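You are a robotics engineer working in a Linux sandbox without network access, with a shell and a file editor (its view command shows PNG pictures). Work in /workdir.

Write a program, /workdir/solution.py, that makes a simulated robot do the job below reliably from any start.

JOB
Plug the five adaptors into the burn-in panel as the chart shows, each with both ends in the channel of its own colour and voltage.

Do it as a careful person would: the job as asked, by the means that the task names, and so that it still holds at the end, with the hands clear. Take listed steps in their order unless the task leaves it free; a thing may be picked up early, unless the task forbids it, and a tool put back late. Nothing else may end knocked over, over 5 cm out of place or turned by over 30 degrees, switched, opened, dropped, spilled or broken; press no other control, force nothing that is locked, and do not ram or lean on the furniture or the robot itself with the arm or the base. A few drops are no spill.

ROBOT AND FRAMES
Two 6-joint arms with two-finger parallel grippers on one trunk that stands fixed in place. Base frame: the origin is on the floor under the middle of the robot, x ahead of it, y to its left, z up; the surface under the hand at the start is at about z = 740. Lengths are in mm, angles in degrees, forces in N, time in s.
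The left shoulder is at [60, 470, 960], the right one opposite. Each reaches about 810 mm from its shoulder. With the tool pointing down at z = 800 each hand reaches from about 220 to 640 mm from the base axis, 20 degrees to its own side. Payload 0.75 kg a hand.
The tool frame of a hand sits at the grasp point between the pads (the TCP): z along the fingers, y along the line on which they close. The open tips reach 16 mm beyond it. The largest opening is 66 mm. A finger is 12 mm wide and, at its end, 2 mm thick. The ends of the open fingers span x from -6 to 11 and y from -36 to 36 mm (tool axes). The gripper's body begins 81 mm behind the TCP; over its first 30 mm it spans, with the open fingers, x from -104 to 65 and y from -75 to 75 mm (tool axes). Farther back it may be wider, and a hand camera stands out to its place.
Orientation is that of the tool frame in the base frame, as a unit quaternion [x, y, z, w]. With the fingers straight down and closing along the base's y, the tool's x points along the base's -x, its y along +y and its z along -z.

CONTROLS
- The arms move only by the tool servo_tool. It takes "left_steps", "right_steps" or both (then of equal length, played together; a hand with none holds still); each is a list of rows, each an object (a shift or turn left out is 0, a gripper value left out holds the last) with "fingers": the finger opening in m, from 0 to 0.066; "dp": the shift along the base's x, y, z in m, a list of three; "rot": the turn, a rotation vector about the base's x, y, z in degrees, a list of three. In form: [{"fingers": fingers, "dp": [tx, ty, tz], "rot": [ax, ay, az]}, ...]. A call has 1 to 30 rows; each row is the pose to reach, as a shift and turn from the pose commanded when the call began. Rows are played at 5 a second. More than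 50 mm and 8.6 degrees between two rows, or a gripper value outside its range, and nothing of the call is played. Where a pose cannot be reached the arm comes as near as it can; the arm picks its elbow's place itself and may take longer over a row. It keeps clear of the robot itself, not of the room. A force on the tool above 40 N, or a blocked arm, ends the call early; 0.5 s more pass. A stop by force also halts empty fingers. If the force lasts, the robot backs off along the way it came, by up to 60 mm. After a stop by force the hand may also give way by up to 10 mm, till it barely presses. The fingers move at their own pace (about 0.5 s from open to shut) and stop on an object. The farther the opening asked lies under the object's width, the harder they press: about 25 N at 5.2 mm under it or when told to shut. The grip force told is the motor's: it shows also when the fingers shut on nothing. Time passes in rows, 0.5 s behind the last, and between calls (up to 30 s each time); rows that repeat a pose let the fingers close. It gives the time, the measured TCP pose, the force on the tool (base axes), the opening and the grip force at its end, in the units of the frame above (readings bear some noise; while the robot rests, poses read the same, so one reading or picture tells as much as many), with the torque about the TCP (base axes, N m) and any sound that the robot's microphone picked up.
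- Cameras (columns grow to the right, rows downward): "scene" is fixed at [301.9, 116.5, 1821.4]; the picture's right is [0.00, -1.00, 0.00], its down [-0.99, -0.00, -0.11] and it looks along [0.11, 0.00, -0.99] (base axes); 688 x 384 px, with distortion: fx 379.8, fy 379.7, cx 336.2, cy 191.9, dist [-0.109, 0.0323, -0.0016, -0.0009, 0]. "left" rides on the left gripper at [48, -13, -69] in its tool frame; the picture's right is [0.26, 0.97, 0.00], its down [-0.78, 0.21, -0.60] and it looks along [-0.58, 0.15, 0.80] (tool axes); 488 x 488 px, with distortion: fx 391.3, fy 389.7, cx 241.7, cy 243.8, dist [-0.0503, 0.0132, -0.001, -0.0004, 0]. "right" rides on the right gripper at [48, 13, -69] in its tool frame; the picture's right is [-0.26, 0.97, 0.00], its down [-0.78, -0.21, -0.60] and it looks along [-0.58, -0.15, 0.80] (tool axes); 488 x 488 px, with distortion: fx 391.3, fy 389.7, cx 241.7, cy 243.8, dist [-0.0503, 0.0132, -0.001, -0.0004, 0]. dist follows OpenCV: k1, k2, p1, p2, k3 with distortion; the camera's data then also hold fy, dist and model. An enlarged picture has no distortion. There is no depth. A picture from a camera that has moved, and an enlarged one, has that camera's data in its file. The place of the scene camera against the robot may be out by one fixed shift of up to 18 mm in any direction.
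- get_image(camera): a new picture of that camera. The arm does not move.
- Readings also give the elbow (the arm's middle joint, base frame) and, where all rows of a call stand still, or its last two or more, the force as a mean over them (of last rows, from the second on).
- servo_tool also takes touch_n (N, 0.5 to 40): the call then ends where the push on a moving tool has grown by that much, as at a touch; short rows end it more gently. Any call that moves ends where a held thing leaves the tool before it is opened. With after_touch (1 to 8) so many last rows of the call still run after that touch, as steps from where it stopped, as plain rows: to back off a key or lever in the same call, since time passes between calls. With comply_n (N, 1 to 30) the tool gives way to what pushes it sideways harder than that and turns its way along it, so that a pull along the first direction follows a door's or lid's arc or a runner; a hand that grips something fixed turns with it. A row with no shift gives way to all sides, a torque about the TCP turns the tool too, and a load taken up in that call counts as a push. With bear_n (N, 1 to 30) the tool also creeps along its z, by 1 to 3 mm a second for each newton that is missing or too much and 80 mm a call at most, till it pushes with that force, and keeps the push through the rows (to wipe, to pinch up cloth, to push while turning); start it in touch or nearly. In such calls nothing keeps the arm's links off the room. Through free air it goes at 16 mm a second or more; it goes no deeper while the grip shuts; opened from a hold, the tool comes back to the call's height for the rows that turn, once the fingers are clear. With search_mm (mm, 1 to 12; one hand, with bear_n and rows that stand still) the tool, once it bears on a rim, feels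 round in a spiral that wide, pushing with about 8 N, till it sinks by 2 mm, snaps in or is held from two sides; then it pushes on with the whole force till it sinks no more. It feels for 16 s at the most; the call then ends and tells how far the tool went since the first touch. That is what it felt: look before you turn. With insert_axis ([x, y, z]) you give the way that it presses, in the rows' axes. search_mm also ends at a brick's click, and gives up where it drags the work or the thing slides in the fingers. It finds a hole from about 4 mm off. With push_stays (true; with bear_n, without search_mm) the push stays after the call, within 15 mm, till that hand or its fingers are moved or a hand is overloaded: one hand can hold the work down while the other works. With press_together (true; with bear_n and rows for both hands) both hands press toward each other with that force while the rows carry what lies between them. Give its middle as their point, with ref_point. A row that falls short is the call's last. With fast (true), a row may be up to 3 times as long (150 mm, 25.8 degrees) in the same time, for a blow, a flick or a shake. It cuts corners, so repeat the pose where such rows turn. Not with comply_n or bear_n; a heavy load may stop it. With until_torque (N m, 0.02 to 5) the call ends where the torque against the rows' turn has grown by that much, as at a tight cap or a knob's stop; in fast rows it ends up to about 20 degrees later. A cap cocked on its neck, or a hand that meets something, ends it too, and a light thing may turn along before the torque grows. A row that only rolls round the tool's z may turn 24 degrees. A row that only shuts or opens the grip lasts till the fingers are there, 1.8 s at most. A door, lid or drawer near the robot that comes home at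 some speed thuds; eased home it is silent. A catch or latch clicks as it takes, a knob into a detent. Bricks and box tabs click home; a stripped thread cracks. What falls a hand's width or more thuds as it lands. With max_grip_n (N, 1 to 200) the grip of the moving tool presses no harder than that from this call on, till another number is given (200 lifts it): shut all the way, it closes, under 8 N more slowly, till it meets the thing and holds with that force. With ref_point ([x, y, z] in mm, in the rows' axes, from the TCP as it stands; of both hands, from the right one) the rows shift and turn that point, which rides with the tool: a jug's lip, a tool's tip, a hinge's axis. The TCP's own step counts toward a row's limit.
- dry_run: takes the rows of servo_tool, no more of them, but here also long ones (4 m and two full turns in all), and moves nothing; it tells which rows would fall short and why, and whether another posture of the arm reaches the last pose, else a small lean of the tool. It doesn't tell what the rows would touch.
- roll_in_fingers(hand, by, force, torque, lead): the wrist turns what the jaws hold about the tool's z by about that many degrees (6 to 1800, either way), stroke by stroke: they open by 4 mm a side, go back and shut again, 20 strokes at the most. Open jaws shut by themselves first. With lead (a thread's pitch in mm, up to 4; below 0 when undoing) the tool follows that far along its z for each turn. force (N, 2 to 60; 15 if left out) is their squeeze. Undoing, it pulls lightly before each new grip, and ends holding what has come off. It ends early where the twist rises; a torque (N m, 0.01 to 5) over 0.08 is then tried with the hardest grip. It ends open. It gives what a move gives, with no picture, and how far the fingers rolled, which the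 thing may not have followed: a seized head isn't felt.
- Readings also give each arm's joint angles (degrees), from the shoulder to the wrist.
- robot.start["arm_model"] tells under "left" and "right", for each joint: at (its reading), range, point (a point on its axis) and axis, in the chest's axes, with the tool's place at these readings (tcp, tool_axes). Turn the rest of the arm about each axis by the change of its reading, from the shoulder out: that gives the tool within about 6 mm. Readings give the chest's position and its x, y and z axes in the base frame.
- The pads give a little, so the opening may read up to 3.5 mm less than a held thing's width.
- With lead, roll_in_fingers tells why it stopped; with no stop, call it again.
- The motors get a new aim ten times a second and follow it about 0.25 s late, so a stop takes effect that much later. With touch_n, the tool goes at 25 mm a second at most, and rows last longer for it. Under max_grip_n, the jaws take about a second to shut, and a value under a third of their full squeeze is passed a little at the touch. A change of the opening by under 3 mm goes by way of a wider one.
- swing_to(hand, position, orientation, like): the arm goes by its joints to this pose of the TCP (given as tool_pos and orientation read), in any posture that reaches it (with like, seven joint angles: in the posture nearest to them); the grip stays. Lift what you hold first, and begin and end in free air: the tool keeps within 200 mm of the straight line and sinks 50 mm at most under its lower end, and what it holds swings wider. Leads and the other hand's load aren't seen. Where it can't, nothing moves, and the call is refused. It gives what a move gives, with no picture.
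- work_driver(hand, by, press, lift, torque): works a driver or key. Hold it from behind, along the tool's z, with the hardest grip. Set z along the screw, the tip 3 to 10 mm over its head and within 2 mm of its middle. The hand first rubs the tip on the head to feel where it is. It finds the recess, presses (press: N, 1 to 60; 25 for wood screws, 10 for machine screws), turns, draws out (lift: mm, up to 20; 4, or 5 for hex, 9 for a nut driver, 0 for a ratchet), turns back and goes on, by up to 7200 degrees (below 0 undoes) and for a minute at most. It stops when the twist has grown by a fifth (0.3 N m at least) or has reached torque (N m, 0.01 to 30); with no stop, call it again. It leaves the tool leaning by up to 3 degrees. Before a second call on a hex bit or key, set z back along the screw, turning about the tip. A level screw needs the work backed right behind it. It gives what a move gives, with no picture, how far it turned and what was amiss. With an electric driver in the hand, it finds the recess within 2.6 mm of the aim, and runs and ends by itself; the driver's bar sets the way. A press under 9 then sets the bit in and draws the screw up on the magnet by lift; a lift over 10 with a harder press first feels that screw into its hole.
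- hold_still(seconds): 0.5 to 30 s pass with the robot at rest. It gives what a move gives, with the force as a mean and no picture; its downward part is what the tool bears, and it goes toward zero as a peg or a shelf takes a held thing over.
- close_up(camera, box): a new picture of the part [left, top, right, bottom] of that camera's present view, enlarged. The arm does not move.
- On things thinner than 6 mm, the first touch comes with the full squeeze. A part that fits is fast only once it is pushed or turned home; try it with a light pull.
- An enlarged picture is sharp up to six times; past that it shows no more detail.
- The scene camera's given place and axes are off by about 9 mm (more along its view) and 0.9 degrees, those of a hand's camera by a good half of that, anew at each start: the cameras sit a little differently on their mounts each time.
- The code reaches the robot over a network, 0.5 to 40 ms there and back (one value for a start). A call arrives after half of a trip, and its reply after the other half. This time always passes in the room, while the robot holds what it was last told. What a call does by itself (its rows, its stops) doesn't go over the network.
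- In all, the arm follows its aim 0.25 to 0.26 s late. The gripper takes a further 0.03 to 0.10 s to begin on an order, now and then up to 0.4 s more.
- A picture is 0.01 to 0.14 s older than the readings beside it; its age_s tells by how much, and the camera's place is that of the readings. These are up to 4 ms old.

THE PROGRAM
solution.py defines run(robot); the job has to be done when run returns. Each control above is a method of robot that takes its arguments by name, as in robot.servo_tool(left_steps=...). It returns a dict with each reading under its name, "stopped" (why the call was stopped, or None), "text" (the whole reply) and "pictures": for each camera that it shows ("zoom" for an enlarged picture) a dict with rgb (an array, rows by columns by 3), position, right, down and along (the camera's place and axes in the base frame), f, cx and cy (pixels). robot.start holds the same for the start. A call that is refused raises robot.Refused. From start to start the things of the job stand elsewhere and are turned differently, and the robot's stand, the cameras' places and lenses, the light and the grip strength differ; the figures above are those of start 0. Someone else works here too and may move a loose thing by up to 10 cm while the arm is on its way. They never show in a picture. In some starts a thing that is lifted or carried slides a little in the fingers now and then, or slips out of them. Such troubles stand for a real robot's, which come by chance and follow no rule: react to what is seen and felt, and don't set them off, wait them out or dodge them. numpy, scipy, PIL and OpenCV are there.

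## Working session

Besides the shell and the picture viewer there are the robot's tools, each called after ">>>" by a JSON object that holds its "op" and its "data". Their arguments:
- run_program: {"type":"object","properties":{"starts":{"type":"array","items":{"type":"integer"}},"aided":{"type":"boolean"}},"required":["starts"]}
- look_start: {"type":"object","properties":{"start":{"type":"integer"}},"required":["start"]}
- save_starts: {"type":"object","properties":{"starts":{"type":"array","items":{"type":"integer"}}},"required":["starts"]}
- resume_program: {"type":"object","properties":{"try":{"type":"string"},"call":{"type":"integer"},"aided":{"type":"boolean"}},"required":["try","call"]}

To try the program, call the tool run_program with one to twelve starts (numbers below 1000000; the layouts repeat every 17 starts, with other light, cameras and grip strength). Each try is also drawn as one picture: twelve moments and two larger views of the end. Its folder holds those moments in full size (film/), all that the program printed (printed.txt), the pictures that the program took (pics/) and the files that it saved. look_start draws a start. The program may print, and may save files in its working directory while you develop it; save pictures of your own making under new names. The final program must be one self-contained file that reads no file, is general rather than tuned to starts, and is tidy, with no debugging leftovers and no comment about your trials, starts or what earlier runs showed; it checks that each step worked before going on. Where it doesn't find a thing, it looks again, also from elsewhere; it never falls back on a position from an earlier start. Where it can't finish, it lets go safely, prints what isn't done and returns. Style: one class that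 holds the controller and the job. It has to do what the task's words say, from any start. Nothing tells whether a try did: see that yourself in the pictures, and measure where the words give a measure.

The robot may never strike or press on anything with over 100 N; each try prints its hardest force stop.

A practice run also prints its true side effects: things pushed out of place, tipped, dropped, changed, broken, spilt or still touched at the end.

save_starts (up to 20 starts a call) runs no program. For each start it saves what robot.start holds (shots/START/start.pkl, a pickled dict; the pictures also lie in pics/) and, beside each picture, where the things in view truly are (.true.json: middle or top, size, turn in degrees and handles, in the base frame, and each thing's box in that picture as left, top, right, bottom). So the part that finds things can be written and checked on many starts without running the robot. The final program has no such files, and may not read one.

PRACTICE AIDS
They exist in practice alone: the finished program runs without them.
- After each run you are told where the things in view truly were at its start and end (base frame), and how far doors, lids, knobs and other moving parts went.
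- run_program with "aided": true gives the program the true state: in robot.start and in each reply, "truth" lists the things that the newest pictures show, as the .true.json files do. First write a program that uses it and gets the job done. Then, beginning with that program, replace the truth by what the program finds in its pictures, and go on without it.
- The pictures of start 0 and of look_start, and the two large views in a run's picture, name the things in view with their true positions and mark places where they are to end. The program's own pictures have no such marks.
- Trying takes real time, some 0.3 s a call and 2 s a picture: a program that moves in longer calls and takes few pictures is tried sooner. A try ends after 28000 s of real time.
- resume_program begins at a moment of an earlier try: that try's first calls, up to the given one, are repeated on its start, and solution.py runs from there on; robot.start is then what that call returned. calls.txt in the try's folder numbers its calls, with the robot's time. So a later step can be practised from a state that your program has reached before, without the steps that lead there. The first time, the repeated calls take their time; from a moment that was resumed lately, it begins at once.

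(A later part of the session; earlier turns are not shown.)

```bash
cd /workdir/dev; sed -n 1,380p core.py
```

```text
"""Plugs the five adaptors into the burn-in panel, each with both ends in its own channel.

All places are in the panel's frame (mm): the origin lies on the table under the middle of its
face, x points into it, y to the left, z up.  The hand cameras measure where they are from the
print on that face, and where the fingers and plugs are from their outlines.
"""
from collections import namedtuple
from itertools import permutations, product
from types import SimpleNamespace

import cv2
import numpy as np
from numpy.linalg import inv, norm
from scipy.ndimage import gaussian_filter1d
from scipy.sparse import diags
from scipy.sparse.csgraph import dijkstra
from scipy.spatial.transform import Rotation

HANDS = ("left", "right")
COLOURS = ("white", "blue", "black", "yellow", "red")      # 5, 9, 12, 15 and 24 V, from the left
CHANNEL_PITCH, SOCKET_HEIGHT, PANEL_HEIGHT, PANEL_HALF_WIDTH = 124.0, 54.6, 133.0, 312.0
BOLD, FAINT, THIN = range(3)                               # the print has bold edges, faint edges and thin lines

# A plug's frame lies in the middle of its body's front face, with x along the pins.
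Shape = namedtuple("Shape", "length half_width half_height chamfer pins socket grip_back grip_down")
SHAPES = {"mains": Shape(42.0, 16.0, 12.0, 1.5, 16.0, 30.0, 22.0, 4.0),
          "load": Shape(28.0, 6.4, 6.4, 1.0, 10.0, -30.0, 14.0, 2.5)}
LEAD_LENGTH = 410.0
TABLE_LIGHT = 0.45                                         # against the bare face of the panel

# A part of the table: how far it reaches ahead of a point x, y and to its left, seen along yaw.
Area = namedtuple("Area", "y x yaw ahead left", defaults=(-110, 0, (-120, 40), (-120, 120)))

# A hand's frame has the tool's axes and lies between the finger tips.
TIPS = np.array([2.3, 0.0, 17.5])
JOINTS = [0, 1, 3, 4, 5, 6]
STICK_BAND = np.radians([0.33, 0.0, 0.2, 0.1, 0.08, 0.08])         # how far a sliding joint trails its aim,
LOAD_BAND = np.radians([0.0, 0.15, 0.11, 0.1, 0.1, 0.0]) / 100     # and farther for each mm of gravity's lever
STIFFNESS = np.array([172e3, 172e3, 166e3, 57e3, 57e3, 57e3])      # N mm per radian
STRAIGHT_ELBOW, LEAST_ELBOW = 11.2, 25.0                           # the elbow's readings, in degrees
OPEN, PINCH, FINGER_PLAY = 66.0, 22.0, 8.0
CRUISE = 92.0                                                      # finger tips above all plugs and leads
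SURVEY = (230, 80, -70, -180, -310)                                # the y of views that show the whole bench
BACK_VIEW = (-255, 205, -16)                                       # x, z and tilt of a view of its near half
ROUNDS, TRIES = 4, 6                                               # the tries are at each plug, in each round
MAP_X, MAP_Y = np.arange(-380, 0, 1.0), np.arange(-480, 480, 1.0)
MAP = MAP_X[:, None] + 1j * MAP_Y                                  # the points of the table, as x + iy


# ---------------------------------------------------------------- geometry

def frame(position=(0, 0, 0), rotation=np.eye(3)):
    pose = np.eye(4)
    pose[:3, :3], pose[:3, 3] = rotation, position
    return pose


def turn(degrees):
    return cv2.Rodrigues(np.radians(np.array(degrees, float)))[0]


def turn_of(rotation):
    return Rotation.from_matrix(rotation[:3, :3]).as_rotvec(degrees=True)


def twist(x):
    return frame(x[:3], turn(x[3:6]))


def carry(pose, points):
    return np.asarray(points, float) @ pose[:3, :3].T + pose[:3, 3]


def ramp(x, zero, one):
    return np.clip((x - zero) / (one - zero), 0, 1)


def attitude(yaw, tilt):
    """The tool pointing down, leant by tilt so that the fingers point ahead, and turned by yaw."""
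    return turn((0, 0, yaw)) @ turn((0, -tilt, 0)) @ np.diag([-1.0, 1.0, -1.0])


def heading(pose):
    """The yaw of a hand."""
    return np.degrees(np.arctan2(-pose[0, 1], pose[1, 1]))


def socket_pose(colour, kind):
    return frame((0, lane(colour) + SHAPES[kind].socket, SOCKET_HEIGHT))


def angles_of(pose):
    """Yaw, pitch and roll."""
    return np.degrees([np.arctan2(pose[1, 0], pose[0, 0]), -np.arcsin(pose[2, 0]), np.arctan2(pose[2, 1], pose[2, 2])])


def rolled(pose, degrees):
    return pose @ frame(rotation=turn((degrees, 0, 0)))


def middle_of(kind, pose):
    return carry(pose, (-SHAPES[kind].length / 2, 0, 0))


def tail_of(kind, pose):
    """Where the lead leaves a plug's sleeve, as x + iy."""
    return complex(*carry(pose, (-SHAPES[kind].length - 12, 0, 0))[:2])


def lying(kind, x, y, yaw, pitch=0, roll=0, lift=0):
    """The frame of a plug that lies on the table with the middle of its body at x, y."""
    pose = rolled(frame((x, y, 0), turn((0, 0, yaw)) @ turn((0, pitch, 0))), roll) @ frame((SHAPES[kind].length / 2, 0, 0))
    return frame((0, 0, lift - carry(pose, SOLIDS[kind])[:, 2].min())) @ pose


def righted(kind, pose):
    """The same plug with a roll from -45 to 135 degrees: an adaptor fits either way up, a barrel at any roll."""
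    roll = angles_of(pose)[2]
    return rolled(pose, -roll if kind == "load" else -180 * ((roll + 45) // 180))


def on_its_side(pose):
    return angles_of(pose)[2] > 45


def holds_on(kind, place, tilt):
    """The ways to hold a plug that lies so, each with its cost, as the hand's frame in the plug's.
    Those near this tilt are best; the steep ones are for a plug that lies near the robot."""
    shape, across = SHAPES[kind], rolled(np.eye(4), -90 * on_its_side(place))
    ways = [(abs(other - tilt) / 12, other) for other in range(12, 43, 3)] + [(4 - other / 8, other) for other in (4, -4, -12)]
    return [(cost, across @ frame((-shape.grip_back, 0, -shape.grip_down), attitude(0, other))) for cost, other in sorted(ways)]


def width_in(kind, hold):
    """How wide a plug is between fingers that hold it so."""
    return 2 * (SHAPES[kind].half_width if abs(hold[1, 1]) > 0.7 else SHAPES[kind].half_height)


def off_the_table(pose, opening):
    """The hand's pose, raised as far as the open fingers need."""
    return frame((0, 0, max(0, 0.5 - carry(pose, np.vstack(finger_solids(opening)))[:, 2].min()))) @ pose


def lane(colour):
    """The y of the middle of a channel, along which its lead hangs once it is plugged in."""
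    return (2 - COLOURS.index(colour)) * CHANNEL_PITCH


def box(xs, ys, zs):
    return np.array([[x, y, z] for x in xs for y in ys for z in zs], float)


def plug_solid(shape, radius=4.0):
    arc = np.radians(np.arange(0, 91, 18))
    rings = ((0, shape.chamfer), (-shape.chamfer, 0), (shape.chamfer - shape.length, 0), (-shape.length, shape.chamfer))
    return np.vstack([np.c_[0 * arc + x, sy * (shape.half_width - radius + (radius - inset) * np.cos(arc)),
                            sz * (shape.half_height - radius + (radius - inset) * np.sin(arc))]
                      for x, inset in rings for sy in (-1, 1) for sz in (-1, 1)])


def sleeve_solid(shape):
    """The black cone from which the lead comes, its wide end first."""
    arc = np.arange(16) * np.pi / 8
    return np.vstack([np.c_[0 * arc - shape.length - back, radius * np.cos(arc), radius * np.sin(arc) - 0.35]
                      for back, radius in ((0, 3.85), (10, 2.6))])


def finger_solids(opening, length=35.0):
    return [np.array([[x, side * (opening / 2 + y), -d] for d in (0, length)
                      for y, flare in ((0.29 + 0.076 * d, 0.31), (2.07 + 0.38 * d, 0.22))
                      for x in (-5.05 - 0.31 * d, 5.05 + flare * d)]) for side in (-1, 1)]


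def panel_print():
    """Points on the edges of the print: place, direction (the dark side to its left), and sort."""
    rows = []

    def line(start, end, count, sort=BOLD):
        start, way = np.array(start, float), np.subtract(end, start)
        rows.extend([*(start + way * (i + 0.5) / count), *(way / norm(way)), sort] for i in range(count))

    def rectangle(y0, y1, z0, z1, corner, across, upright, sort=BOLD):
        line((y0 + corner, z0), (y1 - corner, z0), across, sort)
        line((y1, z0 + corner), (y1, z1 - corner), upright, sort)
        line((y1 - corner, z1), (y0 + corner, z1), across, sort)
        line((y0, z1 - corner), (y0, z0 + corner), upright, sort)

    for colour in COLOURS:
        _, y, z = socket_pose(colour, "mains")[:3, 3]
        rectangle(y - 19.15, y + 18.85, z - 16.9, z + 17.1, 3, 8, 8, THIN)                          # the mains plate
        rectangle(y - 5.0, y + 25.1, z + 34.1, z + 53.3, 1.5, 6, 4, THIN if colour == "white" else BOLD)    # the swatch
        for slot in (y - 6.35, y + 6.35):
            rectangle(slot - 1.6, slot + 1.6, z - 4, z + 4, 0.8, 1, 3)
        _, y, z = socket_pose(colour, "load")[:3, 3]
        rows.extend([y + 8.9 * np.cos(a), z + 0.3 + 8.9 * np.sin(a), -np.sin(a), np.cos(a), BOLD]
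                    for a in np.arange(20) * np.pi / 10)
        y = lane(colour)
        rectangle(y + 59.1, y - 59.1, 14, 86, 0, 0, 10, FAINT)                                      # the channel's sides
        for right, left in ((40.3, 48.65), (28.5, 30.1), (19.8, 26.75), (-14.75, -13.0), (-40.4, -38.6)):
            rectangle(y + right, y + left, 21.5, 26, 0, 0, 2)                                       # MAINS, LOAD
        y -= 27.8 if colour in COLOURS[:2] else 36.1
        for start, end, count in (((3.05, 91), (8.55, 106), 4), ((-8.55, 106), (-3.05, 91), 4),     # the V
                                  ((4.3, 106), (2.15, 99), 2), ((-2.15, 99), (-4.3, 106), 2)):
            line(np.add(start, (y, 0)), np.add(end, (y, 0)), count)
    line((-308, SOCKET_HEIGHT + 61.3), (308, SOCKET_HEIGHT + 61.3), 80)
    line((308, SOCKET_HEIGHT - 52.5), (-308, SOCKET_HEIGHT - 52.5), 60)
    rows = np.array(rows, float)
    return np.c_[0 * rows[:, 0], rows[:, :2]], np.c_[0 * rows[:, 0], rows[:, 2:4]], rows[:, 4]


SOLIDS = {kind: plug_solid(shape) for kind, shape in SHAPES.items()}
SLEEVES = {kind: sleeve_solid(shape) for kind, shape in SHAPES.items()}
PRINT_POINTS, PRINT_WAYS, PRINT_SORTS = panel_print()
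GRIPPER_BODY = np.vstack([box(np.linspace(-102, -40, 8), (-22, 22), [-98]), box([-20], (-75, 75), [-80]), box([65], (-25, 25), [-90]),
                          *(box([-7.5 - 0.31 * d], (-20, 20), [-d]) for d in (70, 78, 90))])     # and the fingers' roots
PANEL_SOLID = box((0, 120), np.linspace(-1, 1, 65) * (PANEL_HALF_WIDTH + 4), (0, PANEL_HEIGHT))


def rows_along(path, pace):
    """Rows for servo_tool that go straight from pose to pose of the path, at about pace mm a row."""
    legs = [(start, end[:3, 3] - start[:3, 3], turn_of(end @ inv(start))) for start, end in zip(path, path[1:])]
    counts = np.array([max(norm(shift) / pace, norm(rotation) / 6, 0.1) for _, shift, rotation in legs])
    counts = np.ceil(counts * min(1, (30 - len(legs)) / counts.sum())).astype(int)
    return [{"dp": ((start[:3, 3] + shift * i / count - path[0][:3, 3]) / 1000).tolist(),
             "rot": turn_of(turn(rotation * i / count) @ start[:3, :3] @ path[0][:3, :3].T).tolist()}
            for (start, shift, rotation), count in zip(legs, counts) for i in range(1, count + 1)]


def wrist_bend(joints):
    """By how many degrees the wrist is bent down from the line of the forearm.  It locks when straight."""
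    return np.degrees(joints[4]) * np.cos(joints[3])


def joint_step(jacobian, start, end):
    """The small turn of the joints that takes the tool from one pose to another, and how far that is."""
    weight = np.array([1, 1, 1, 200, 200, 200.0])
    way, jacobian = weight * np.r_[(end - start)[:3, 3], np.radians(turn_of(end @ inv(start)))], jacobian * weight[:, None]
    return np.linalg.solve(jacobian.T @ jacobian + 10 * np.eye(6), jacobian.T @ way), norm(way)


def adjust(residuals, x, sigma, scale, rounds=4):
    """Robust least squares, with a prior of spread sigma round zero; gives x, residuals, covariance."""
    x, sigma = np.array(x, float), np.array(sigma, float)
    for _ in range(rounds):
        r = residuals(x)
        jacobian = np.array([(residuals(x + 0.01 * e) - r) * 100 for e in np.eye(len(x))]).T
        weight = 1 / (1 + (r / scale) ** 2) ** 2 / scale ** 2
        hessian = jacobian.T @ (jacobian * weight[:, None]) + np.diag(sigma ** -2.0)
        x = x - np.linalg.solve(hessian, jacobian.T @ (weight * r) + x / sigma ** 2)
    return x, residuals(x), inv(hessian)


# ---------------------------------------------------------------- pictures

def make_view(picture):
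    """A picture without distortion, with its lens and the camera's pose as the arm reads it."""
    lens = np.array([[picture["f"], 0, picture["cx"]], [0, picture.get("fy", picture["f"]), picture["cy"]], [0, 0, 1.0]])
    rgb = np.asarray(picture["rgb"])
    if picture.get("dist") is not None:
        maps = cv2.initUndistortRectifyMap(lens, np.array(picture["dist"], float), None, lens, rgb.shape[1::-1], cv2.CV_32FC1)
        rgb = cv2.remap(rgb, *maps, cv2.INTER_CUBIC, borderMode=cv2.BORDER_REPLICATE)
    axes = Rotation.from_matrix(np.array([picture["right"], picture["down"], picture["along"]]).T).as_matrix()
    return SimpleNamespace(rgb=rgb.astype(np.float32), dim=rgb.min(2).astype(np.float32), lens=lens,
                           read=frame(picture["position"], axes), hidden=np.zeros(rgb.shape[:2], np.uint8))


def pixels(view, to_camera, points):
    seen = carry(to_camera, points)
    return seen[..., :2] / np.maximum(seen[..., 2:], 5.0) * np.diag(view.lens)[:2] + view.lens[:2, 2]


def sample(image, uv):
    uv = uv.astype(np.float32)
    if uv.ndim == 2:
        return sample(image, uv[None])[0] if len(uv) else image[0, :0]
    return cv2.remap(image, uv[..., 0], uv[..., 1], cv2.INTER_LINEAR, borderMode=cv2.BORDER_REPLICATE)


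def within(view, uv, margin=3):
    return ((uv > margin) & (uv < np.array(view.dim.shape[::-1]) - 1 - margin)).all(-1)


def cover(view, solids, grow):
    """The mask of what convex solids, each given with its pose in the camera, hide."""
    mask = np.zeros(view.dim.shape, np.uint8)
    for to_camera, corners in solids:
        corners = corners[carry(to_camera, corners)[:, 2] > 5]
        if len(corners):
            cv2.fillConvexPoly(mask, cv2.convexHull(np.clip(pixels(view, to_camera, corners), -9999, 9999).astype(np.int32)), 1)
    return cv2.dilate(mask, np.ones((2 * grow + 1,) * 2, np.uint8))


def profiles(image, uv, normals, reach):
    steps = np.arange(-reach, reach + 0.1, 0.5)
    rays = uv[:, None] + steps[None, :, None] * normals[:, None]
    return steps, sum(sample(image, rays + k * (normals[:, ::-1] * [1, -1])[:, None]) for k in (-1, 0, 1)) / 3


def peaks(steps, score):
    at, rows = np.clip(score.argmax(1), 1, len(steps) - 2), np.arange(len(score))
    before, top, after = score[rows, at - 1], score[rows, at], score[rows, at + 1]
    shift = 0.25 * np.clip((before - after) / np.minimum(before - 2 * top + after, -1e-9), -1, 1)
    return steps[at] + shift, np.where((top >= before) & (top >= after), top, 0)


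def panel_grey(view, camera):
    """The colour of the bare face of the panel in this picture, or None where too little shows."""
    points = np.vstack([carry(socket_pose(colour, "mains"), box([0], (-25, -30, -35, -40, -75, -80, -85), (-38, -10, 0, 16, 22)))
                        for colour in COLOURS])
    uv = pixels(view, inv(camera), points)
    colours = sample(view.rgb, uv)[within(view, uv) & (sample(view.hidden, uv) == 0)]
    if len(colours) < 6:
        return None
    return np.median(colours[colours.sum(1) > 0.7 * np.percentile(colours.sum(1), 80)], 0)


def balance(view, grey):
    """Takes out the colour cast, and gives each pixel its tint: redness, blueness and light."""
    view.colour = (cv2.GaussianBlur(view.rgb, (0, 0), 0.7) / grey).astype(np.float32)
    (red, green, blue), total = cv2.split(view.colour), view.colour.sum(2) + 0.03
    view.tints = np.dstack([(red - green) / total, (blue - green) / total, total / 3])


def balance_by_table(view, grey):
    """Like balance, for a picture without the panel: the table tells how bright it is."""
    balance(view, grey)
    bare = likeness(view.tints, "table") > 0.8
    if bare.mean() > 0.1:
        balance(view, grey * np.median(view.tints[bare, 2]) / TABLE_LIGHT)


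def likeness(tints, colour):
    """How far each pixel has this colour, from 0 to 1."""
    a, b, light = cv2.split(tints)
    if colour == "blue":
        return ramp(b, 0.04, 0.15) * ramp(a, 0.05, 0)
    if colour == "yellow":
        return ramp(b, -0.1, -0.2) * ramp(a, -0.06, 0.03)
    if colour == "red":
        return ramp(a, 0.1, 0.25) * ramp(b, -0.2, -0.13)
    if colour == "table":
        return ramp(a, -0.05, -0.1) * ramp(b, 0.06, 0.01) * ramp(b, -0.2, -0.14)
    grey = ramp(a, -0.11, -0.04) * ramp(a, 0.12, 0.07) * ramp(b, -0.12, -0.07) * ramp(b, 0.13, 0.08)
    return grey * (ramp(light, 0.5, 0.7) if colour == "white" else ramp(light, 0.6, 0.42))


# ---------------------------------------------------------------- the panel in a picture

def print_edges(view, to_camera):
    """Which points of the print show, where, and the way from their dark to their light side."""
    uv = pixels(view, to_camera, PRINT_POINTS)
    shown = np.flatnonzero(within(view, uv) & (carry(to_camera, PRINT_POINTS)[:, 2] > 20) & (sample(view.hidden, uv) == 0))
    points, ways, uv = PRINT_POINTS[shown], PRINT_WAYS[shown], uv[shown]
    along = pixels(view, to_camera, points + 0.1 * ways) - uv
    normals = along[:, ::-1] * [1, -1] / (norm(along, axis=1)[:, None] + 1e-9)
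    outward = pixels(view, to_camera, points + 0.1 * np.cross(ways, [1, 0, 0])) - uv
    return shown, uv, normals * np.sign((outward * normals).sum(1))[:, None]


def print_marks(view, to_camera, reach):
    shown, uv, normals = print_edges(view, to_camera)
    if not len(shown):
        return PRINT_POINTS[:0], normals, uv, 0
    steps, light = profiles(view.dim, uv, normals, reach + 3)
    sort = PRINT_SORTS[shown]
    score = np.where(sort[:, None] == THIN, 40 * gaussian_filter1d(light, 2, order=2), 8 * gaussian_filter1d(light, 2, order=1))
    score *= np.exp(-0.3 * (steps / reach) ** 2) / (light.max(1, keepdims=True) + 10)
    offset, strength = peaks(steps[5:-5], score[:, 5:-5])
    found = strength > np.where(sort == BOLD, 0.12, 0.05)
    return PRINT_POINTS[shown][found], normals[found], (uv + normals * offset[:, None])[found], len(shown)


def track_panel(view, camera, sigma, reaches, start=np.zeros(6), pivot=(0, 0, 100)):
    """Fits the camera's pose to the print.  Gives the pose, how many points agree, and their share."""
    def moved(x):
        return camera @ frame(pivot) @ twist(x) @ frame(np.negative(pivot))

    x = start
    for reach in reaches:
        points, normals, marks, shown = print_marks(view, inv(moved(x)), reach)
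```

```bash
cd /workdir/dev; sed -n 380,735p core.py; cat q.py ed.py debug.py
```

```text
        points, normals, marks, shown = print_marks(view, inv(moved(x)), reach)
        if len(points) < 10:
            return SimpleNamespace(camera=camera, count=0, share=0.0, score=-np.inf)
        x, r, _ = adjust(lambda x: ((pixels(view, inv(moved(x)), points) - marks) * normals).sum(1), x, sigma, max(0.6, reach / 4))
    count = int((abs(r) < 1).sum())
    return SimpleNamespace(camera=moved(x), count=count, share=count / shown, score=count - 2 * (shown - count))


def match_panel(view, camera, shift, angle):
    """Like track_panel, for a pose that may be out by some shift (mm) and angle (degrees)."""
    sigma = [shift] * 3 + [angle] * 3
    best = track_panel(view, camera, sigma, (8, 6, 4, 3, 2))
    if best.share > 0.94:
        return best
    for aside in np.outer((1, -1, 2, -2), (0, 1, 0)) * min(shift, 4):
        fit = track_panel(view, frame(aside) @ camera, sigma, (8, 6, 4, 3, 2))
        best = fit if fit.score > best.score + 1 else best
    if best.share > 0.94:
        return best
    smooth = np.log(cv2.GaussianBlur(view.dim, (0, 0), 2.5) + 20)
    slope = np.dstack([cv2.Sobel(smooth, -1, 1, 0), cv2.Sobel(smooth, -1, 0, 1)]) * (view.hidden == 0)[..., None]
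    span = min(60, 12 + 3 * shift + 8 * angle)
    shifts = box(*[np.arange(-span, span + 1, 2.5)] * 2, [0])[:, :2]
    for roll in (0, -1.2 * angle, 1.2 * angle):
        shown, uv, normals = print_edges(view, inv(camera @ twist([0, 0, 0, 0, 0, roll])))
        uv, normals = uv[PRINT_SORTS[shown] == BOLD], normals[PRINT_SORTS[shown] == BOLD]
        if len(uv) < 8:
            continue
        depth = np.median(carry(inv(camera), PRINT_POINTS[shown])[:, 2])
        score = np.clip((sample(slope, uv + shifts[:, None]) * normals).sum(2), -0.6, 0.6).sum(1)
        start = np.r_[-shifts[score.argmax()] * depth / view.lens[0, 0], 0, 0, 0, roll]
        for reaches in ((8, 6, 4, 3, 2), (16, 12, 9, 6, 4, 3, 2)):
            fit = track_panel(view, camera, sigma, reaches, start)
            best = fit if fit.score > best.score + 1 else best
        if best.share > 0.94:
            break
    return best


def channel_template(step):
    y, z = np.meshgrid(np.arange(32, -86, -step), np.arange(74, -32, -step))
    shade = np.full(y.shape, 0.8, np.float32)
    shade[(abs(y) < 19) & (abs(z) < 17)] = 0.9
    shade[(abs(abs(y) - 6.35) < 1.6) & (abs(z) < 4)] = 0.1
    shade[(abs(y + 46) < 26) & (abs(z - 45) < 10)] = 0.6
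    shade[(np.hypot(y + 60, z) < 8.9) | ((abs(y - 10) < 15) & (abs(z - 43.7) < 9.6)) | (z > 61.3)] = 0.2
    corners = np.array([[0, y[i, j], z[i, j]] for i, j in ((0, 0), (0, -1), (-1, -1), (-1, 0))])
    return cv2.GaussianBlur(shade, (0, 0), 1), corners


def swatches_agree(view, camera):
    """Whether the channels in view have the colours that the chart gives them."""
    grey = panel_grey(view, camera)
    if grey is None:
        return False
    balance(view, grey)
    verdicts = []
    for colour in COLOURS:
        uv = pixels(view, inv(camera) @ socket_pose(colour, "mains"), box([0], (0, 10, 20), (39, 44, 49)))
        if within(view, uv).all() and not sample(view.hidden, uv).any():
            verdicts.append(np.median(sample(likeness(view.tints, colour), uv)) > 0.5)
    return bool(verdicts) and all(verdicts)


def find_panel(view, step=1.5):
    """Finds the panel, upright somewhere ahead of the robot, with no earlier pose to go by."""
    template, corners = channel_template(step)
    rows, columns = template.shape
    y, z = np.meshgrid(np.arange(560, -560, -step), np.arange(140, -140, -step))
    matches = []
    for distance in range(470, 650, 25):
        for roll in (-4, 0, 4):
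            plane = carry(frame((distance, 100, 805), turn((roll, 0, 0))), np.dstack([0 * y, y, z]))
            uv = pixels(view, inv(view.read), plane)
            score = cv2.matchTemplate(cv2.GaussianBlur(sample(view.dim, uv), (0, 0), 1), template, cv2.TM_CCOEFF_NORMED)
            whole = cv2.erode(within(view, uv, 0).astype(np.uint8), np.ones(template.shape), anchor=(0, 0))
            score *= whole[:score.shape[0], :score.shape[1]]
            i, j = np.unravel_index(score.argmax(), score.shape)
            matches.append((score[i, j], plane[i, j], uv[[i, i, i + rows - 1, i + rows - 1], [j, j + columns - 1, j + columns - 1, j]]))
    best = None
    for _, place, uv in sorted(matches, key=lambda match: -match[0])[:3]:
        for colour in COLOURS:
            points = carry(socket_pose(colour, "mains"), corners)
            camera, middle = frame(points[0] - place) @ view.read, frame(points.mean(0))
            x, _, _ = adjust(lambda x: (pixels(view, inv(camera) @ middle @ twist(x) @ inv(middle), points) - uv).ravel(),
                             np.zeros(6), [30, 30, 30, 4, 4, 4], 4)
            fit = track_panel(view, middle @ inv(twist(x)) @ inv(middle) @ camera, [20, 20, 20, 4, 4, 4],
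                              (8, 8, 6, 5, 4, 3, 2), pivot=(0, 0, 250))
            if fit.count > (best.count if best else 80) and swatches_agree(view, fit.camera):
                best = fit
    return best


# ---------------------------------------------------------------- solids in a picture

def outline(view, to_camera, corners, gap=5.0):
    """Points on a convex solid's outline, their outward normals, and the corners they lie between."""
    uv = pixels(view, to_camera, corners)
    first = cv2.convexHull(uv.astype(np.float32), returnPoints=False).ravel()
    second = np.roll(first, -1)
    sides = uv[second] - uv[first]
    lengths = norm(sides, axis=1) + 1e-9
    normals = sides[:, ::-1] * [1, -1] / lengths[:, None]
    normals *= np.sign((normals * (uv[first] - uv[first].mean(0))).sum(1))[:, None]
    ends = np.r_[0, np.cumsum(lengths)]
    places = np.arange(gap / 2, min(ends[-1], 5000), gap)
    side = np.searchsorted(ends, places) - 1
    first, second, part = first[side], second[side], (places - ends[side]) / lengths[side]
    depth = np.maximum(carry(to_camera, corners)[:, 2], 5)
    part = (part * depth[first] / (part * depth[first] + (1 - part) * depth[second]))[:, None]
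    return corners[first] * (1 - part) + corners[second] * part, normals[side], np.minimum(first, second)


def outline_marks(view, uv, normals, like, reach):
    """Where, along each normal, the solid's colour ends; and whether it does."""
    steps, share = profiles(like, uv, normals, reach + 4)
    slope = norm(gaussian_filter1d(profiles(view.colour, uv, normals, reach + 4)[1], 1.5, axis=1, order=1), axis=2)
    drop = np.clip(share[:, :-10] - share[:, 10:], 0, 1)
    score = np.sqrt(slope[:, 5:-5] / (slope.max(1, keepdims=True) + 1e-6) * drop) * (drop > 0.3)
    offset, strength = peaks(steps[5:-5], score * np.exp(-0.25 * (steps[5:-5] / reach) ** 2))
    return uv + normals * offset[:, None], strength > 0.35


def fit_solids(view, placed, parts, sigma, reaches, hidden=None):
    """Fits the parameters x of placed(x), a pose in the camera, to the outlines of some solids.
    Each part is a solid, the likeness of its colour, and how many of its corners lie on sides that show."""
    x = np.zeros(len(sigma))
    for reach in reaches:
        columns, whole = [], 0
        for solid, like, corners_used in parts:
            points, normals, corner = outline(view, placed(x), solid)
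            uv = pixels(view, placed(x), points)
            whole += (corner < corners_used).sum()
            shown = within(view, uv, 5) & (corner < corners_used)
            if hidden is not None:
                shown &= sample(hidden, uv) == 0
            if shown.any():
                columns.append((points[shown], normals[shown], *outline_marks(view, uv[shown], normals[shown], like, reach)))
        if sum(len(column[0]) for column in columns) < 6:
            return SimpleNamespace(x=x, count=0, share=0.0, shown=0.0)
        points, normals, marks, found = map(np.concatenate, zip(*columns))
        points, normals, marks = points[found], normals[found], marks[found]
        x, r, _ = adjust(lambda x: ((pixels(view, placed(x), points) - marks) * normals).sum(1), x, sigma, max(0.8, reach / 3))
    count = int((abs(r) < 1.3).sum())
    return SimpleNamespace(x=x, count=count, share=count / len(found), shown=len(found) / whole)


def find_mount(view, rated):
    """The camera's pose on the hand, from the outline of the open fingers; None where that does not fit."""
    black, solids = likeness(view.tints, "black"), finger_solids(OPEN)
    points, normals, corners = map(np.concatenate, zip(*(outline(view, inv(rated), solid) for solid in solids)))
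    points, normals, shifts = points[corners < 4], normals[corners < 4], box(*[np.arange(-22, 23, 2)] * 3)
    uv = pixels(view, inv(rated), points - shifts[:, None])
    contrast = (sample(black, uv - 7 * normals) - sample(black, uv + 7 * normals)) * within(view, uv, 7)
    shift = shifts[contrast.sum(1).argmax()]

    def mounted(x):
        return frame(shift + x[:3]) @ rated @ frame(rotation=turn(x[3:]))

    fit = fit_solids(view, lambda x: inv(mounted(x)), [(solid, black, 4) for solid in solids],
                     [4, 4, 4, 0.3, 0.3, 0.3], (12, 8, 5, 3, 2))
    return mounted(fit.x) if fit.share > 0.66 else None


def table_pixels(view, xs, ys, z):
    x, y = np.meshgrid(xs, ys, indexing="ij")
    points = np.dstack([x, y, 0 * x + z])
    uv = pixels(view, inv(view.camera), points)
    return uv, within(view, uv, 0) & (carry(inv(view.camera), points)[..., 2] > 20)


def blind_to(view, colour):
    """Where a plug on the table cannot be made out.  Only the coloured ones show against the foot of the panel."""
    if colour in ("white", "black"):
        return view.off_table
    return view.hidden | cover(view, [(inv(view.camera), PANEL_SOLID + [0, 0, SOCKET_HEIGHT])], 1)


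def plug_candidates(view, plug):
    """Places and turns at which the colour's patch has the plug's outline, best first."""
    colour, kind = plug
    shape, eye, like = SHAPES[kind], view.camera[:3, 3], likeness(view.tints, colour)
    height, free = shape.half_height, 1 - blind_to(view, colour).astype(np.float32)
    uv, shown = table_pixels(view, MAP_X[::2], MAP_Y[::2], height)
    patch = sample(like * free, uv) * shown
    blobs = cv2.GaussianBlur(patch, (0, 0), shape.half_width / 3.5) - 0.7 * cv2.GaussianBlur(patch, (0, 0), shape.half_width)
    tops = np.argwhere((blobs == cv2.dilate(blobs, np.ones((int(shape.half_width) | 1,) * 2))) & (blobs > 0.2))
    radius, play = int(0.8 * shape.length + 1.2 * height), 12
    grid = np.arange(-radius - play, radius + play + 1.0)
    found = []
    for i, j in tops[np.argsort(-blobs[tuple(tops.T)])][:12]:
        middle = np.array([MAP_X[2 * i], MAP_Y[2 * j]])
        uv, shown = table_pixels(view, middle[0] + grid, middle[1] + grid, height)
        local = (sample(like, uv) - 0.5) * sample(free, uv) * shown
        best = (0,)
        for yaw in range(-90, 90, 10):
            corners = carry(lying(kind, *middle, yaw), SOLIDS[kind])
            shadow = (eye + (corners - eye) * (height - eye[2]) / (corners[:, 2:] - eye[2]))[:, :2] - middle + radius
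            body = np.zeros((2 * radius + 1,) * 2, np.uint8)
            cv2.fillConvexPoly(body, cv2.convexHull(np.round(shadow[:, ::-1] * 8).astype(np.int32)), 1, shift=3)
            ring = cv2.dilate(body, np.ones((9, 9))) - body
            score = cv2.matchTemplate(local, (body / body.sum() - ring / max(ring.sum(), 1)).astype(np.float32), cv2.TM_CCORR)
            at = np.unravel_index(score.argmax(), score.shape)
            best = max(best, (score[at], *(middle + at - play), yaw))
        if best[0] > 0.5:
            found.append(best)
    return sorted(found, reverse=True)


def fit_plug(view, plug, posed, sigma, reaches, hidden):
    """Fits posed(x), a plug's pose, to its outline, which is sought within each reach (mm) in turn."""
    colour, kind = plug
    to_camera = inv(view.camera)
    scale = view.lens[0, 0] / norm(middle_of(kind, to_camera @ posed(np.zeros(6))))
    parts = [(SOLIDS[kind], likeness(view.tints, colour), np.inf)]
    parts += [(SLEEVES[kind], likeness(view.tints, "black"), 16)] if colour != "black" else []
    fit = fit_solids(view, lambda x: to_camera @ posed(x), parts, sigma, [2 + reach * scale for reach in reaches], hidden)
    fit.pose = posed(fit.x)
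    return fit


def fit_near(view, plug, poses, sigma, reaches, hidden):
    """The best fit of a plug that is shifted and turned, within sigma, from one of these poses."""
    middle = frame((-SHAPES[plug[1]].length / 2, 0, 0))
    if plug[1] == "load":
        poses, sigma = [rolled(pose, roll) for pose in poses for roll in (0, 45)], [*sigma[:3], 12, *sigma[4:]]
    fit = max((fit_plug(view, plug, lambda x: pose @ middle @ twist(x) @ inv(middle), sigma, reaches, hidden) for pose in poses),
              key=lambda fit: fit.count)
    fit.pose = righted(plug[1], fit.pose)
    return fit


def fit_lying(view, plug, pose):
    """Fits a plug on the table near this pose.  Its lead may have rolled it, or lie under it."""
    kind, eye, blind = plug[1], view.camera[:3, 3], blind_to(view, plug[0])
    middle, (yaw, _, first) = middle_of(kind, pose), angles_of(pose)
    lift = 0.3 if view.anchored else 3
    guesses = [(0, [5, 5, 10, 0.1, 12 if kind == "load" else 0.1, lift])]
    guesses += [(roll, [5, 5, 10, 4, 10, lift + 0.7]) for roll in ((45, 0) if kind == "load" else (first, 90, 20, -20, 50, -50))]
    best = None
    for roll, sigma in guesses:
        x, y, _ = eye + (middle - eye) * (middle_of(kind, lying(kind, 0, 0, 0, 0, roll))[2] - eye[2]) / (middle[2] - eye[2])
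        fit = fit_plug(view, plug, lambda change: lying(kind, *(change + (x, y, yaw, 0, roll, 0))), sigma, (4, 2, 1, 0), blind)
        best = fit if best is None or fit.share > max(0.55, best.share + 0.08) else best
        if best.share > 0.78:
            break
    best.pose = righted(kind, best.pose)
    return best


def filled(view, plug, pose):
    """How much of the plug's outline at this pose has its colour."""
    inside = cover(view, [(inv(view.camera) @ pose, SOLIDS[plug[1]])], 0) > view.off_table
    return likeness(view.tints, plug[0])[inside].sum() / max(inside.sum(), 1)


def lead_cue(view, plug, pose):
    """How much the picture shows of a black sleeve and a lead behind the plug: 0 to 1, or None."""
    colour, kind = plug
    shape, to_camera = SHAPES[kind], inv(view.camera) @ rolled(pose, -angles_of(pose)[2])
    hidden = view.off_table | cover(view, [(inv(view.camera) @ pose, SOLIDS[kind])], 1)
    fan = box([-1], np.linspace(-0.45, 0.45, 19), np.linspace(-0.3, 0, 3) * (kind == "mains"))
    shares = []
    for shade, distances, spread in (("black", (3, 5, 7), 0.3), (colour, (20, 24, 28, 32), 1)):
        uv = pixels(view, to_camera, np.array(distances)[:, None, None] * fan * [1, spread, spread] - [shape.length, 0, 0])
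        shown = (within(view, uv) & (sample(hidden, uv) == 0)).mean(1) > 0.7
        shares.extend(sample(likeness(view.tints, shade), uv).max(1)[shown])
    return np.mean(shares) if len(shares) > 1 else None


def pin_cue(view, pose):
    """How much the picture shows of two pins before an adaptor: 0 to 1, and a half where they would be hidden."""
    to_camera = inv(view.camera) @ pose
    hidden = view.off_table | cover(view, [(to_camera, SOLIDS["mains"])], 1)
    uv = pixels(view, to_camera, box((7, 10, 13), (-6.35, 6.35), [0])[:, None] + box([0], np.linspace(-2, 2, 9), [0]))
    shown = (within(view, uv) & (sample(hidden, uv) == 0)).all(1)
    contrast = np.ptp(sample(likeness(view.tints, "table"), uv), axis=1)
    return np.where(shown, ramp(contrast, 0.2, 0.7), 0.5).reshape(3, 2).mean(0).min()


def find_lying(view, plug, expected=None):
    """The best match for a plug that lies on the table, or None.  Less will do at an expected place."""
    kind, best = plug[1], None
    for score, x, y, yaw in plug_candidates(view, plug)[:3]:
        fit = fit_lying(view, plug, lying(kind, x, y, yaw))
        if fit.share < 0.6 and expected is not None and norm(middle_of(kind, expected)[:2] - (x, y)) < 20:
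            fit = max(fit, fit_lying(view, plug, expected), key=lambda fit: fit.share)
        ways = (fit.pose, fit.pose @ frame((-SHAPES[kind].length, 0, 0), turn((0, 0, 180))))
        cues = [0.5 if cue is None else cue for cue in (lead_cue(view, plug, way) for way in ways)]
        pins = [pin_cue(view, way) if kind == "mains" else 0 for way in ways]
        way = np.argmax([cue + pin + 0.25 * pose[0, 0] for cue, pin, pose in zip(cues, pins, ways)])
        fit.pose = righted(kind, ways[way])
        fit.score = score + fit.share * min(1, 1.2 * fit.shown) + 0.5 * max(cues[way], pins[way])
        if expected is not None and norm((fit.pose - expected)[:2, 3]) < 15:
            fit.score += 0.45
        if fit.score > (best.score if best else 1.76) and carry(fit.pose, SOLIDS[kind])[:, 0].max() < 4:
            best = fit
    return best


# ---------------------------------------------------------------- leads

def on_map(image, points):
    """What a map of the table holds at points given as x + iy."""
    return sample(image, np.stack([points.imag - MAP_Y[0], points.real - MAP_X[0]], -1))


def trace_lead(table, colour, start, goal):
    """The lead's course, as x + iy, from a point to a part of the map: the way that keeps best to its colour."""
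    own = cv2.GaussianBlur(likeness(table, colour), (0, 0), 0.8)
    cost = (0.2 + 10 * (1 - own) ** 2 + 15 * likeness(table, "table") * (1 - own)).ravel()
    steps = {1: 1, len(MAP_Y): 1, len(MAP_Y) - 1: 2 ** 0.5, len(MAP_Y) + 1: 2 ** 0.5}
    graph = diags([(cost[step:] + cost[:-step]) * length for step, length in steps.items()], list(steps))
    first = abs(MAP - start).argmin()
    costs, before = dijkstra(graph, directed=False, indices=first, return_predecessors=True)
    cells = [np.where(goal.ravel(), costs, np.inf).argmin()]
    while cells[-1] != first:
        cells.append(before[cells[-1]])
    return gaussian_filter1d(MAP.ravel()[cells[::-1]], 3, mode="nearest")


def crossings_of(table, colours, leads):
    """Where two leads cross: how far along each of them, and which of the two lies on top."""
    def straddles(lead, other):
        sides = ((other[None] - lead[:-1, None]) * np.diff(lead).conj()[:, None]).imag > 0
        return sides[:, 1:] != sides[:, :-1]

    along = np.argwhere(straddles(*leads) & straddles(*leads[::-1]).T)
    shares = [on_map(cv2.GaussianBlur(likeness(table, colour), (0, 0), 0.8), leads[0][along[:, 0]]) for colour in colours]
    return along, (shares[1] > shares[0]).astype(int)


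def end_labels(along, tops):
    """Fox's colouring of two leads: a lead's label is mirrored in the other's wherever it passes under it.
    Gives the labels at the four ends.  The leads are unlinked if each has the same label at both its ends."""
    dips = [np.sort(along[tops != lead, lead]) for lead in (0, 1)]
    firsts, count = (0, len(dips[0]) + 1), len(tops)
    system = np.zeros((count + 2,) * 2)
    for row, (at, top) in enumerate(zip(along, tops)):
        over, under = (firsts[lead] + np.searchsorted(dips[lead], at[lead]) for lead in (top, 1 - top))
        system[row, [under, under + 1, over]] = 1, 1, -2
    system[[count, count + 1], firsts] = 1
    return np.linalg.lstsq(system, np.eye(count + 2)[-1], rcond=None)[0][[0, firsts[1] - 1, firsts[1], -1]]


def link_after(labels, first, second):
    """How far two leads stay linked, their ends lying in a row with these labels, once the first end
    has been carried past the second, the second past the first, and both back to their places."""
    labels, side = list(labels), np.sign(second - first)
    for start, end in ((first, second), (second - side, second), (second - side, first)):
        step = 1 if end > start else -1
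        for at in range(start, end, step):
            labels[at], labels[at + step] = 2 * labels[at] - labels[at + step], labels[at]
    return abs(labels[0] - labels[1])
exec(open('lib.py').read())
# q.py size cols run:idx,idx ...   (mosaics after these looks)
ims=[]
for a in sys.argv[3:]:
    d,idx=a.split(':'); L=getlog(d); idx=[int(i)%len(L) for i in idx.split(',')]
    for i in idx:
        e=L[i]; im=cv2.resize(cv2.rotate(cv2.imdecode(e['pic']['rgb'],1)[:,:,::-1],cv2.ROTATE_180),(int(sys.argv[1]),)*2,interpolation=cv2.INTER_AREA)
        cv2.putText(im,f"{d[9:]}:{i} {e['hand'][0]} {e['tag']} {e['time']:.0f}s",(3,14),0,.5,(255,0,255),1); ims.append(im)
sheet(ims,int(sys.argv[2]))
class F:
    def __init__(f,name): f.name=name; f.s=open(name).read()
    def rep(f,a,b):
        assert f.s.count(a)==1,(f.s.count(a),a)
        f.s=f.s.replace(a,b); f.save()
    def between(f,a,b,new):
        i=f.s.index(a); j=f.s.index(b,i); f.s=f.s[:i]+new+f.s[j:]; f.save()
    def save(f): open(f.name,'w').write(f.s)
core,job,debug=F('core.py'),F('job.py'),F('debug.py')


import pickle, time, os, traceback
np.set_printoptions(suppress=True, precision=1, linewidth=200)
class Debug(Job):
    def __init__(s, robot):
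        super().__init__(robot); s.log=[]; s.rec=[]; s.stack=[]; s.out=open('trace.txt','w',buffering=1); s.npic=0
    def say(s,*a): print('%5.0f'%s.reading['time'],' '*len(s.stack),*a,file=s.out)
    def servo(s,hand,rows):
        try: super().servo(hand,rows)
        finally:
            if s.reading.get('heard'): s.say('HEARD',s.reading.pop('heard'))
            s.rec.append((hand,rows,{},{k:v for k,v in s.reading.items() if k not in('pictures','arm_model','truth')},s.stack[-1] if s.stack else ''))
    def picture(s,hand):
        s.pic=s.robot.get_image(camera=hand)['pictures'][hand]; return make_view(s.pic)
    def look(s,hand,*a):
        before=s.pose(hand); arm=s.arms[hand]; guess=before@arm.mount; v=super().look(hand,*a); p=s.pose(hand)
        s.say('look',len(s.log),hand[0],v.panel.count,round(v.panel.share,2),'' if v.anchored else 'UNANCHORED',p[:3,3],'d',p[:3,3]-before[:3,3],turn_of(p@inv(before)))
        s.log.append(dict(tag=s.stack[-1] if s.stack else '',hand=hand,pic=dict(s.pic,rgb=cv2.imencode('.png',s.pic['rgb'])[1]),camera=v.camera,guess=guess,mount=arm.mount,opening=s.opening(hand),grey=arm.grey,plug=arm.plug,held=arm.held,plugged=set(s.plugged),anchored=v.anchored,places=dict(s.places),args=s.args,time=s.reading['time']))
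        return v
    def move(s,hand,*poses,**k):
        super().move(hand,*poses,**k); p=s.pose(hand); e=p[:3,3]-poses[-1][:3,3]; r=turn_of(p@inv(poses[-1]))
        if s.stack and s.stack[-1] in('find_way_in','press_home','draw_out','seat'): s.say('.',k.get('push'),s.depth(hand),s.reading[hand+'_contact_force'])
        elif norm(e)>6 or norm(r)>2.5: s.say('MISS',hand,poses[-1][:3,3],e,r,s.reading[hand+'_joint angles'])
def short(a):
    if isinstance(a,np.ndarray) and a.shape==(4,4): return '(%.0f %.0f %.0f y%.0f'%(*a[:3,3],angles_of(a)[0])+(' p%.0f r%.0f)'%tuple(angles_of(a)[1:]) if norm(angles_of(a)[1:])>3 else ')')
    if isinstance(a,SimpleNamespace): return 'fit x %s n %d share %.2f shown %.2f'%(a.x,a.count,a.share,a.shown)+(' '+short(a.pose) if hasattr(a,'pose') else '')+(' score %.2f'%a.score if hasattr(a,'score') else '')
    if isinstance(a,tuple): return ' '.join(map(short,a))
    if isinstance(a,float): return '%.1f'%a
    return '' if callable(a) else str(a)
def wrap(name,enter):
    def f(s,*a,**k):
        if enter: s.say(name,short(a) if name!='pick_up' else short(a[:2])+' %.0f'%np.degrees(np.arctan2(a[2][0,2],norm(a[2][1:3,2]))))
        s.stack.append(name); s.args=[x for x in a if not callable(x)]
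        try: r=getattr(Job,name)(s,*a,**k)
        except RuntimeError as e:
            if not hasattr(e,'told'): e.told=1; s.say('TROUBLE',e)
            raise
        finally: s.stack.pop()
        if r is not None: s.say(name,'->',short(r))
        if name=='measure_hold': s.say('held',inv(s.arms[a[0]].held)[:3,3],short(s.pose(a[0])@s.arms[a[0]].held))
        if name=='close_on': s.say('grip',s.opening(a[0]),inv(s.arms[a[0]].held)[:3,3])
        if name=='survey' and len(s.stack)<1: s.say('places',*[c[:3]+k[0]+short(p) for (c,k),p in s.places.items()])
        return r
    setattr(Debug,name,f)
for n in 'tug carry_round view_lead survey pick_up lay_down insert confirm clear_lane plug_in recover check calibrate'.split(): wrap(n,True)
for n in 'best_pinch ends_to_swap measure_hold measure_gap find_way_in press_home seat draw_out free_spot close_on'.split(): wrap(n,False)
def run(robot):
    global find_lying
    j=Debug(robot); inner=find_lying
    def find_lying(v,plug,*a):
        r=inner(v,plug,*a)
        if j.stack and j.stack[-1]!='survey': j.say('found',short(r))
        return r
    try: (EXPERIMENT if 'EXPERIMENT' in globals() else Debug.run)(j)
    finally:
        pickle.dump(j.log,open('log.pkl','wb'))
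        pickle.dump((dict((k,v) for k,v in robot.start.items() if k!='pictures'),j.rec),open('rec.pkl','wb'))
```

```bash
cd /workdir/dev; python q.py 400 4 037_start2013:101,102,104,108,109,110,111,113,124,129,159,160
```

```text
(no output)
```

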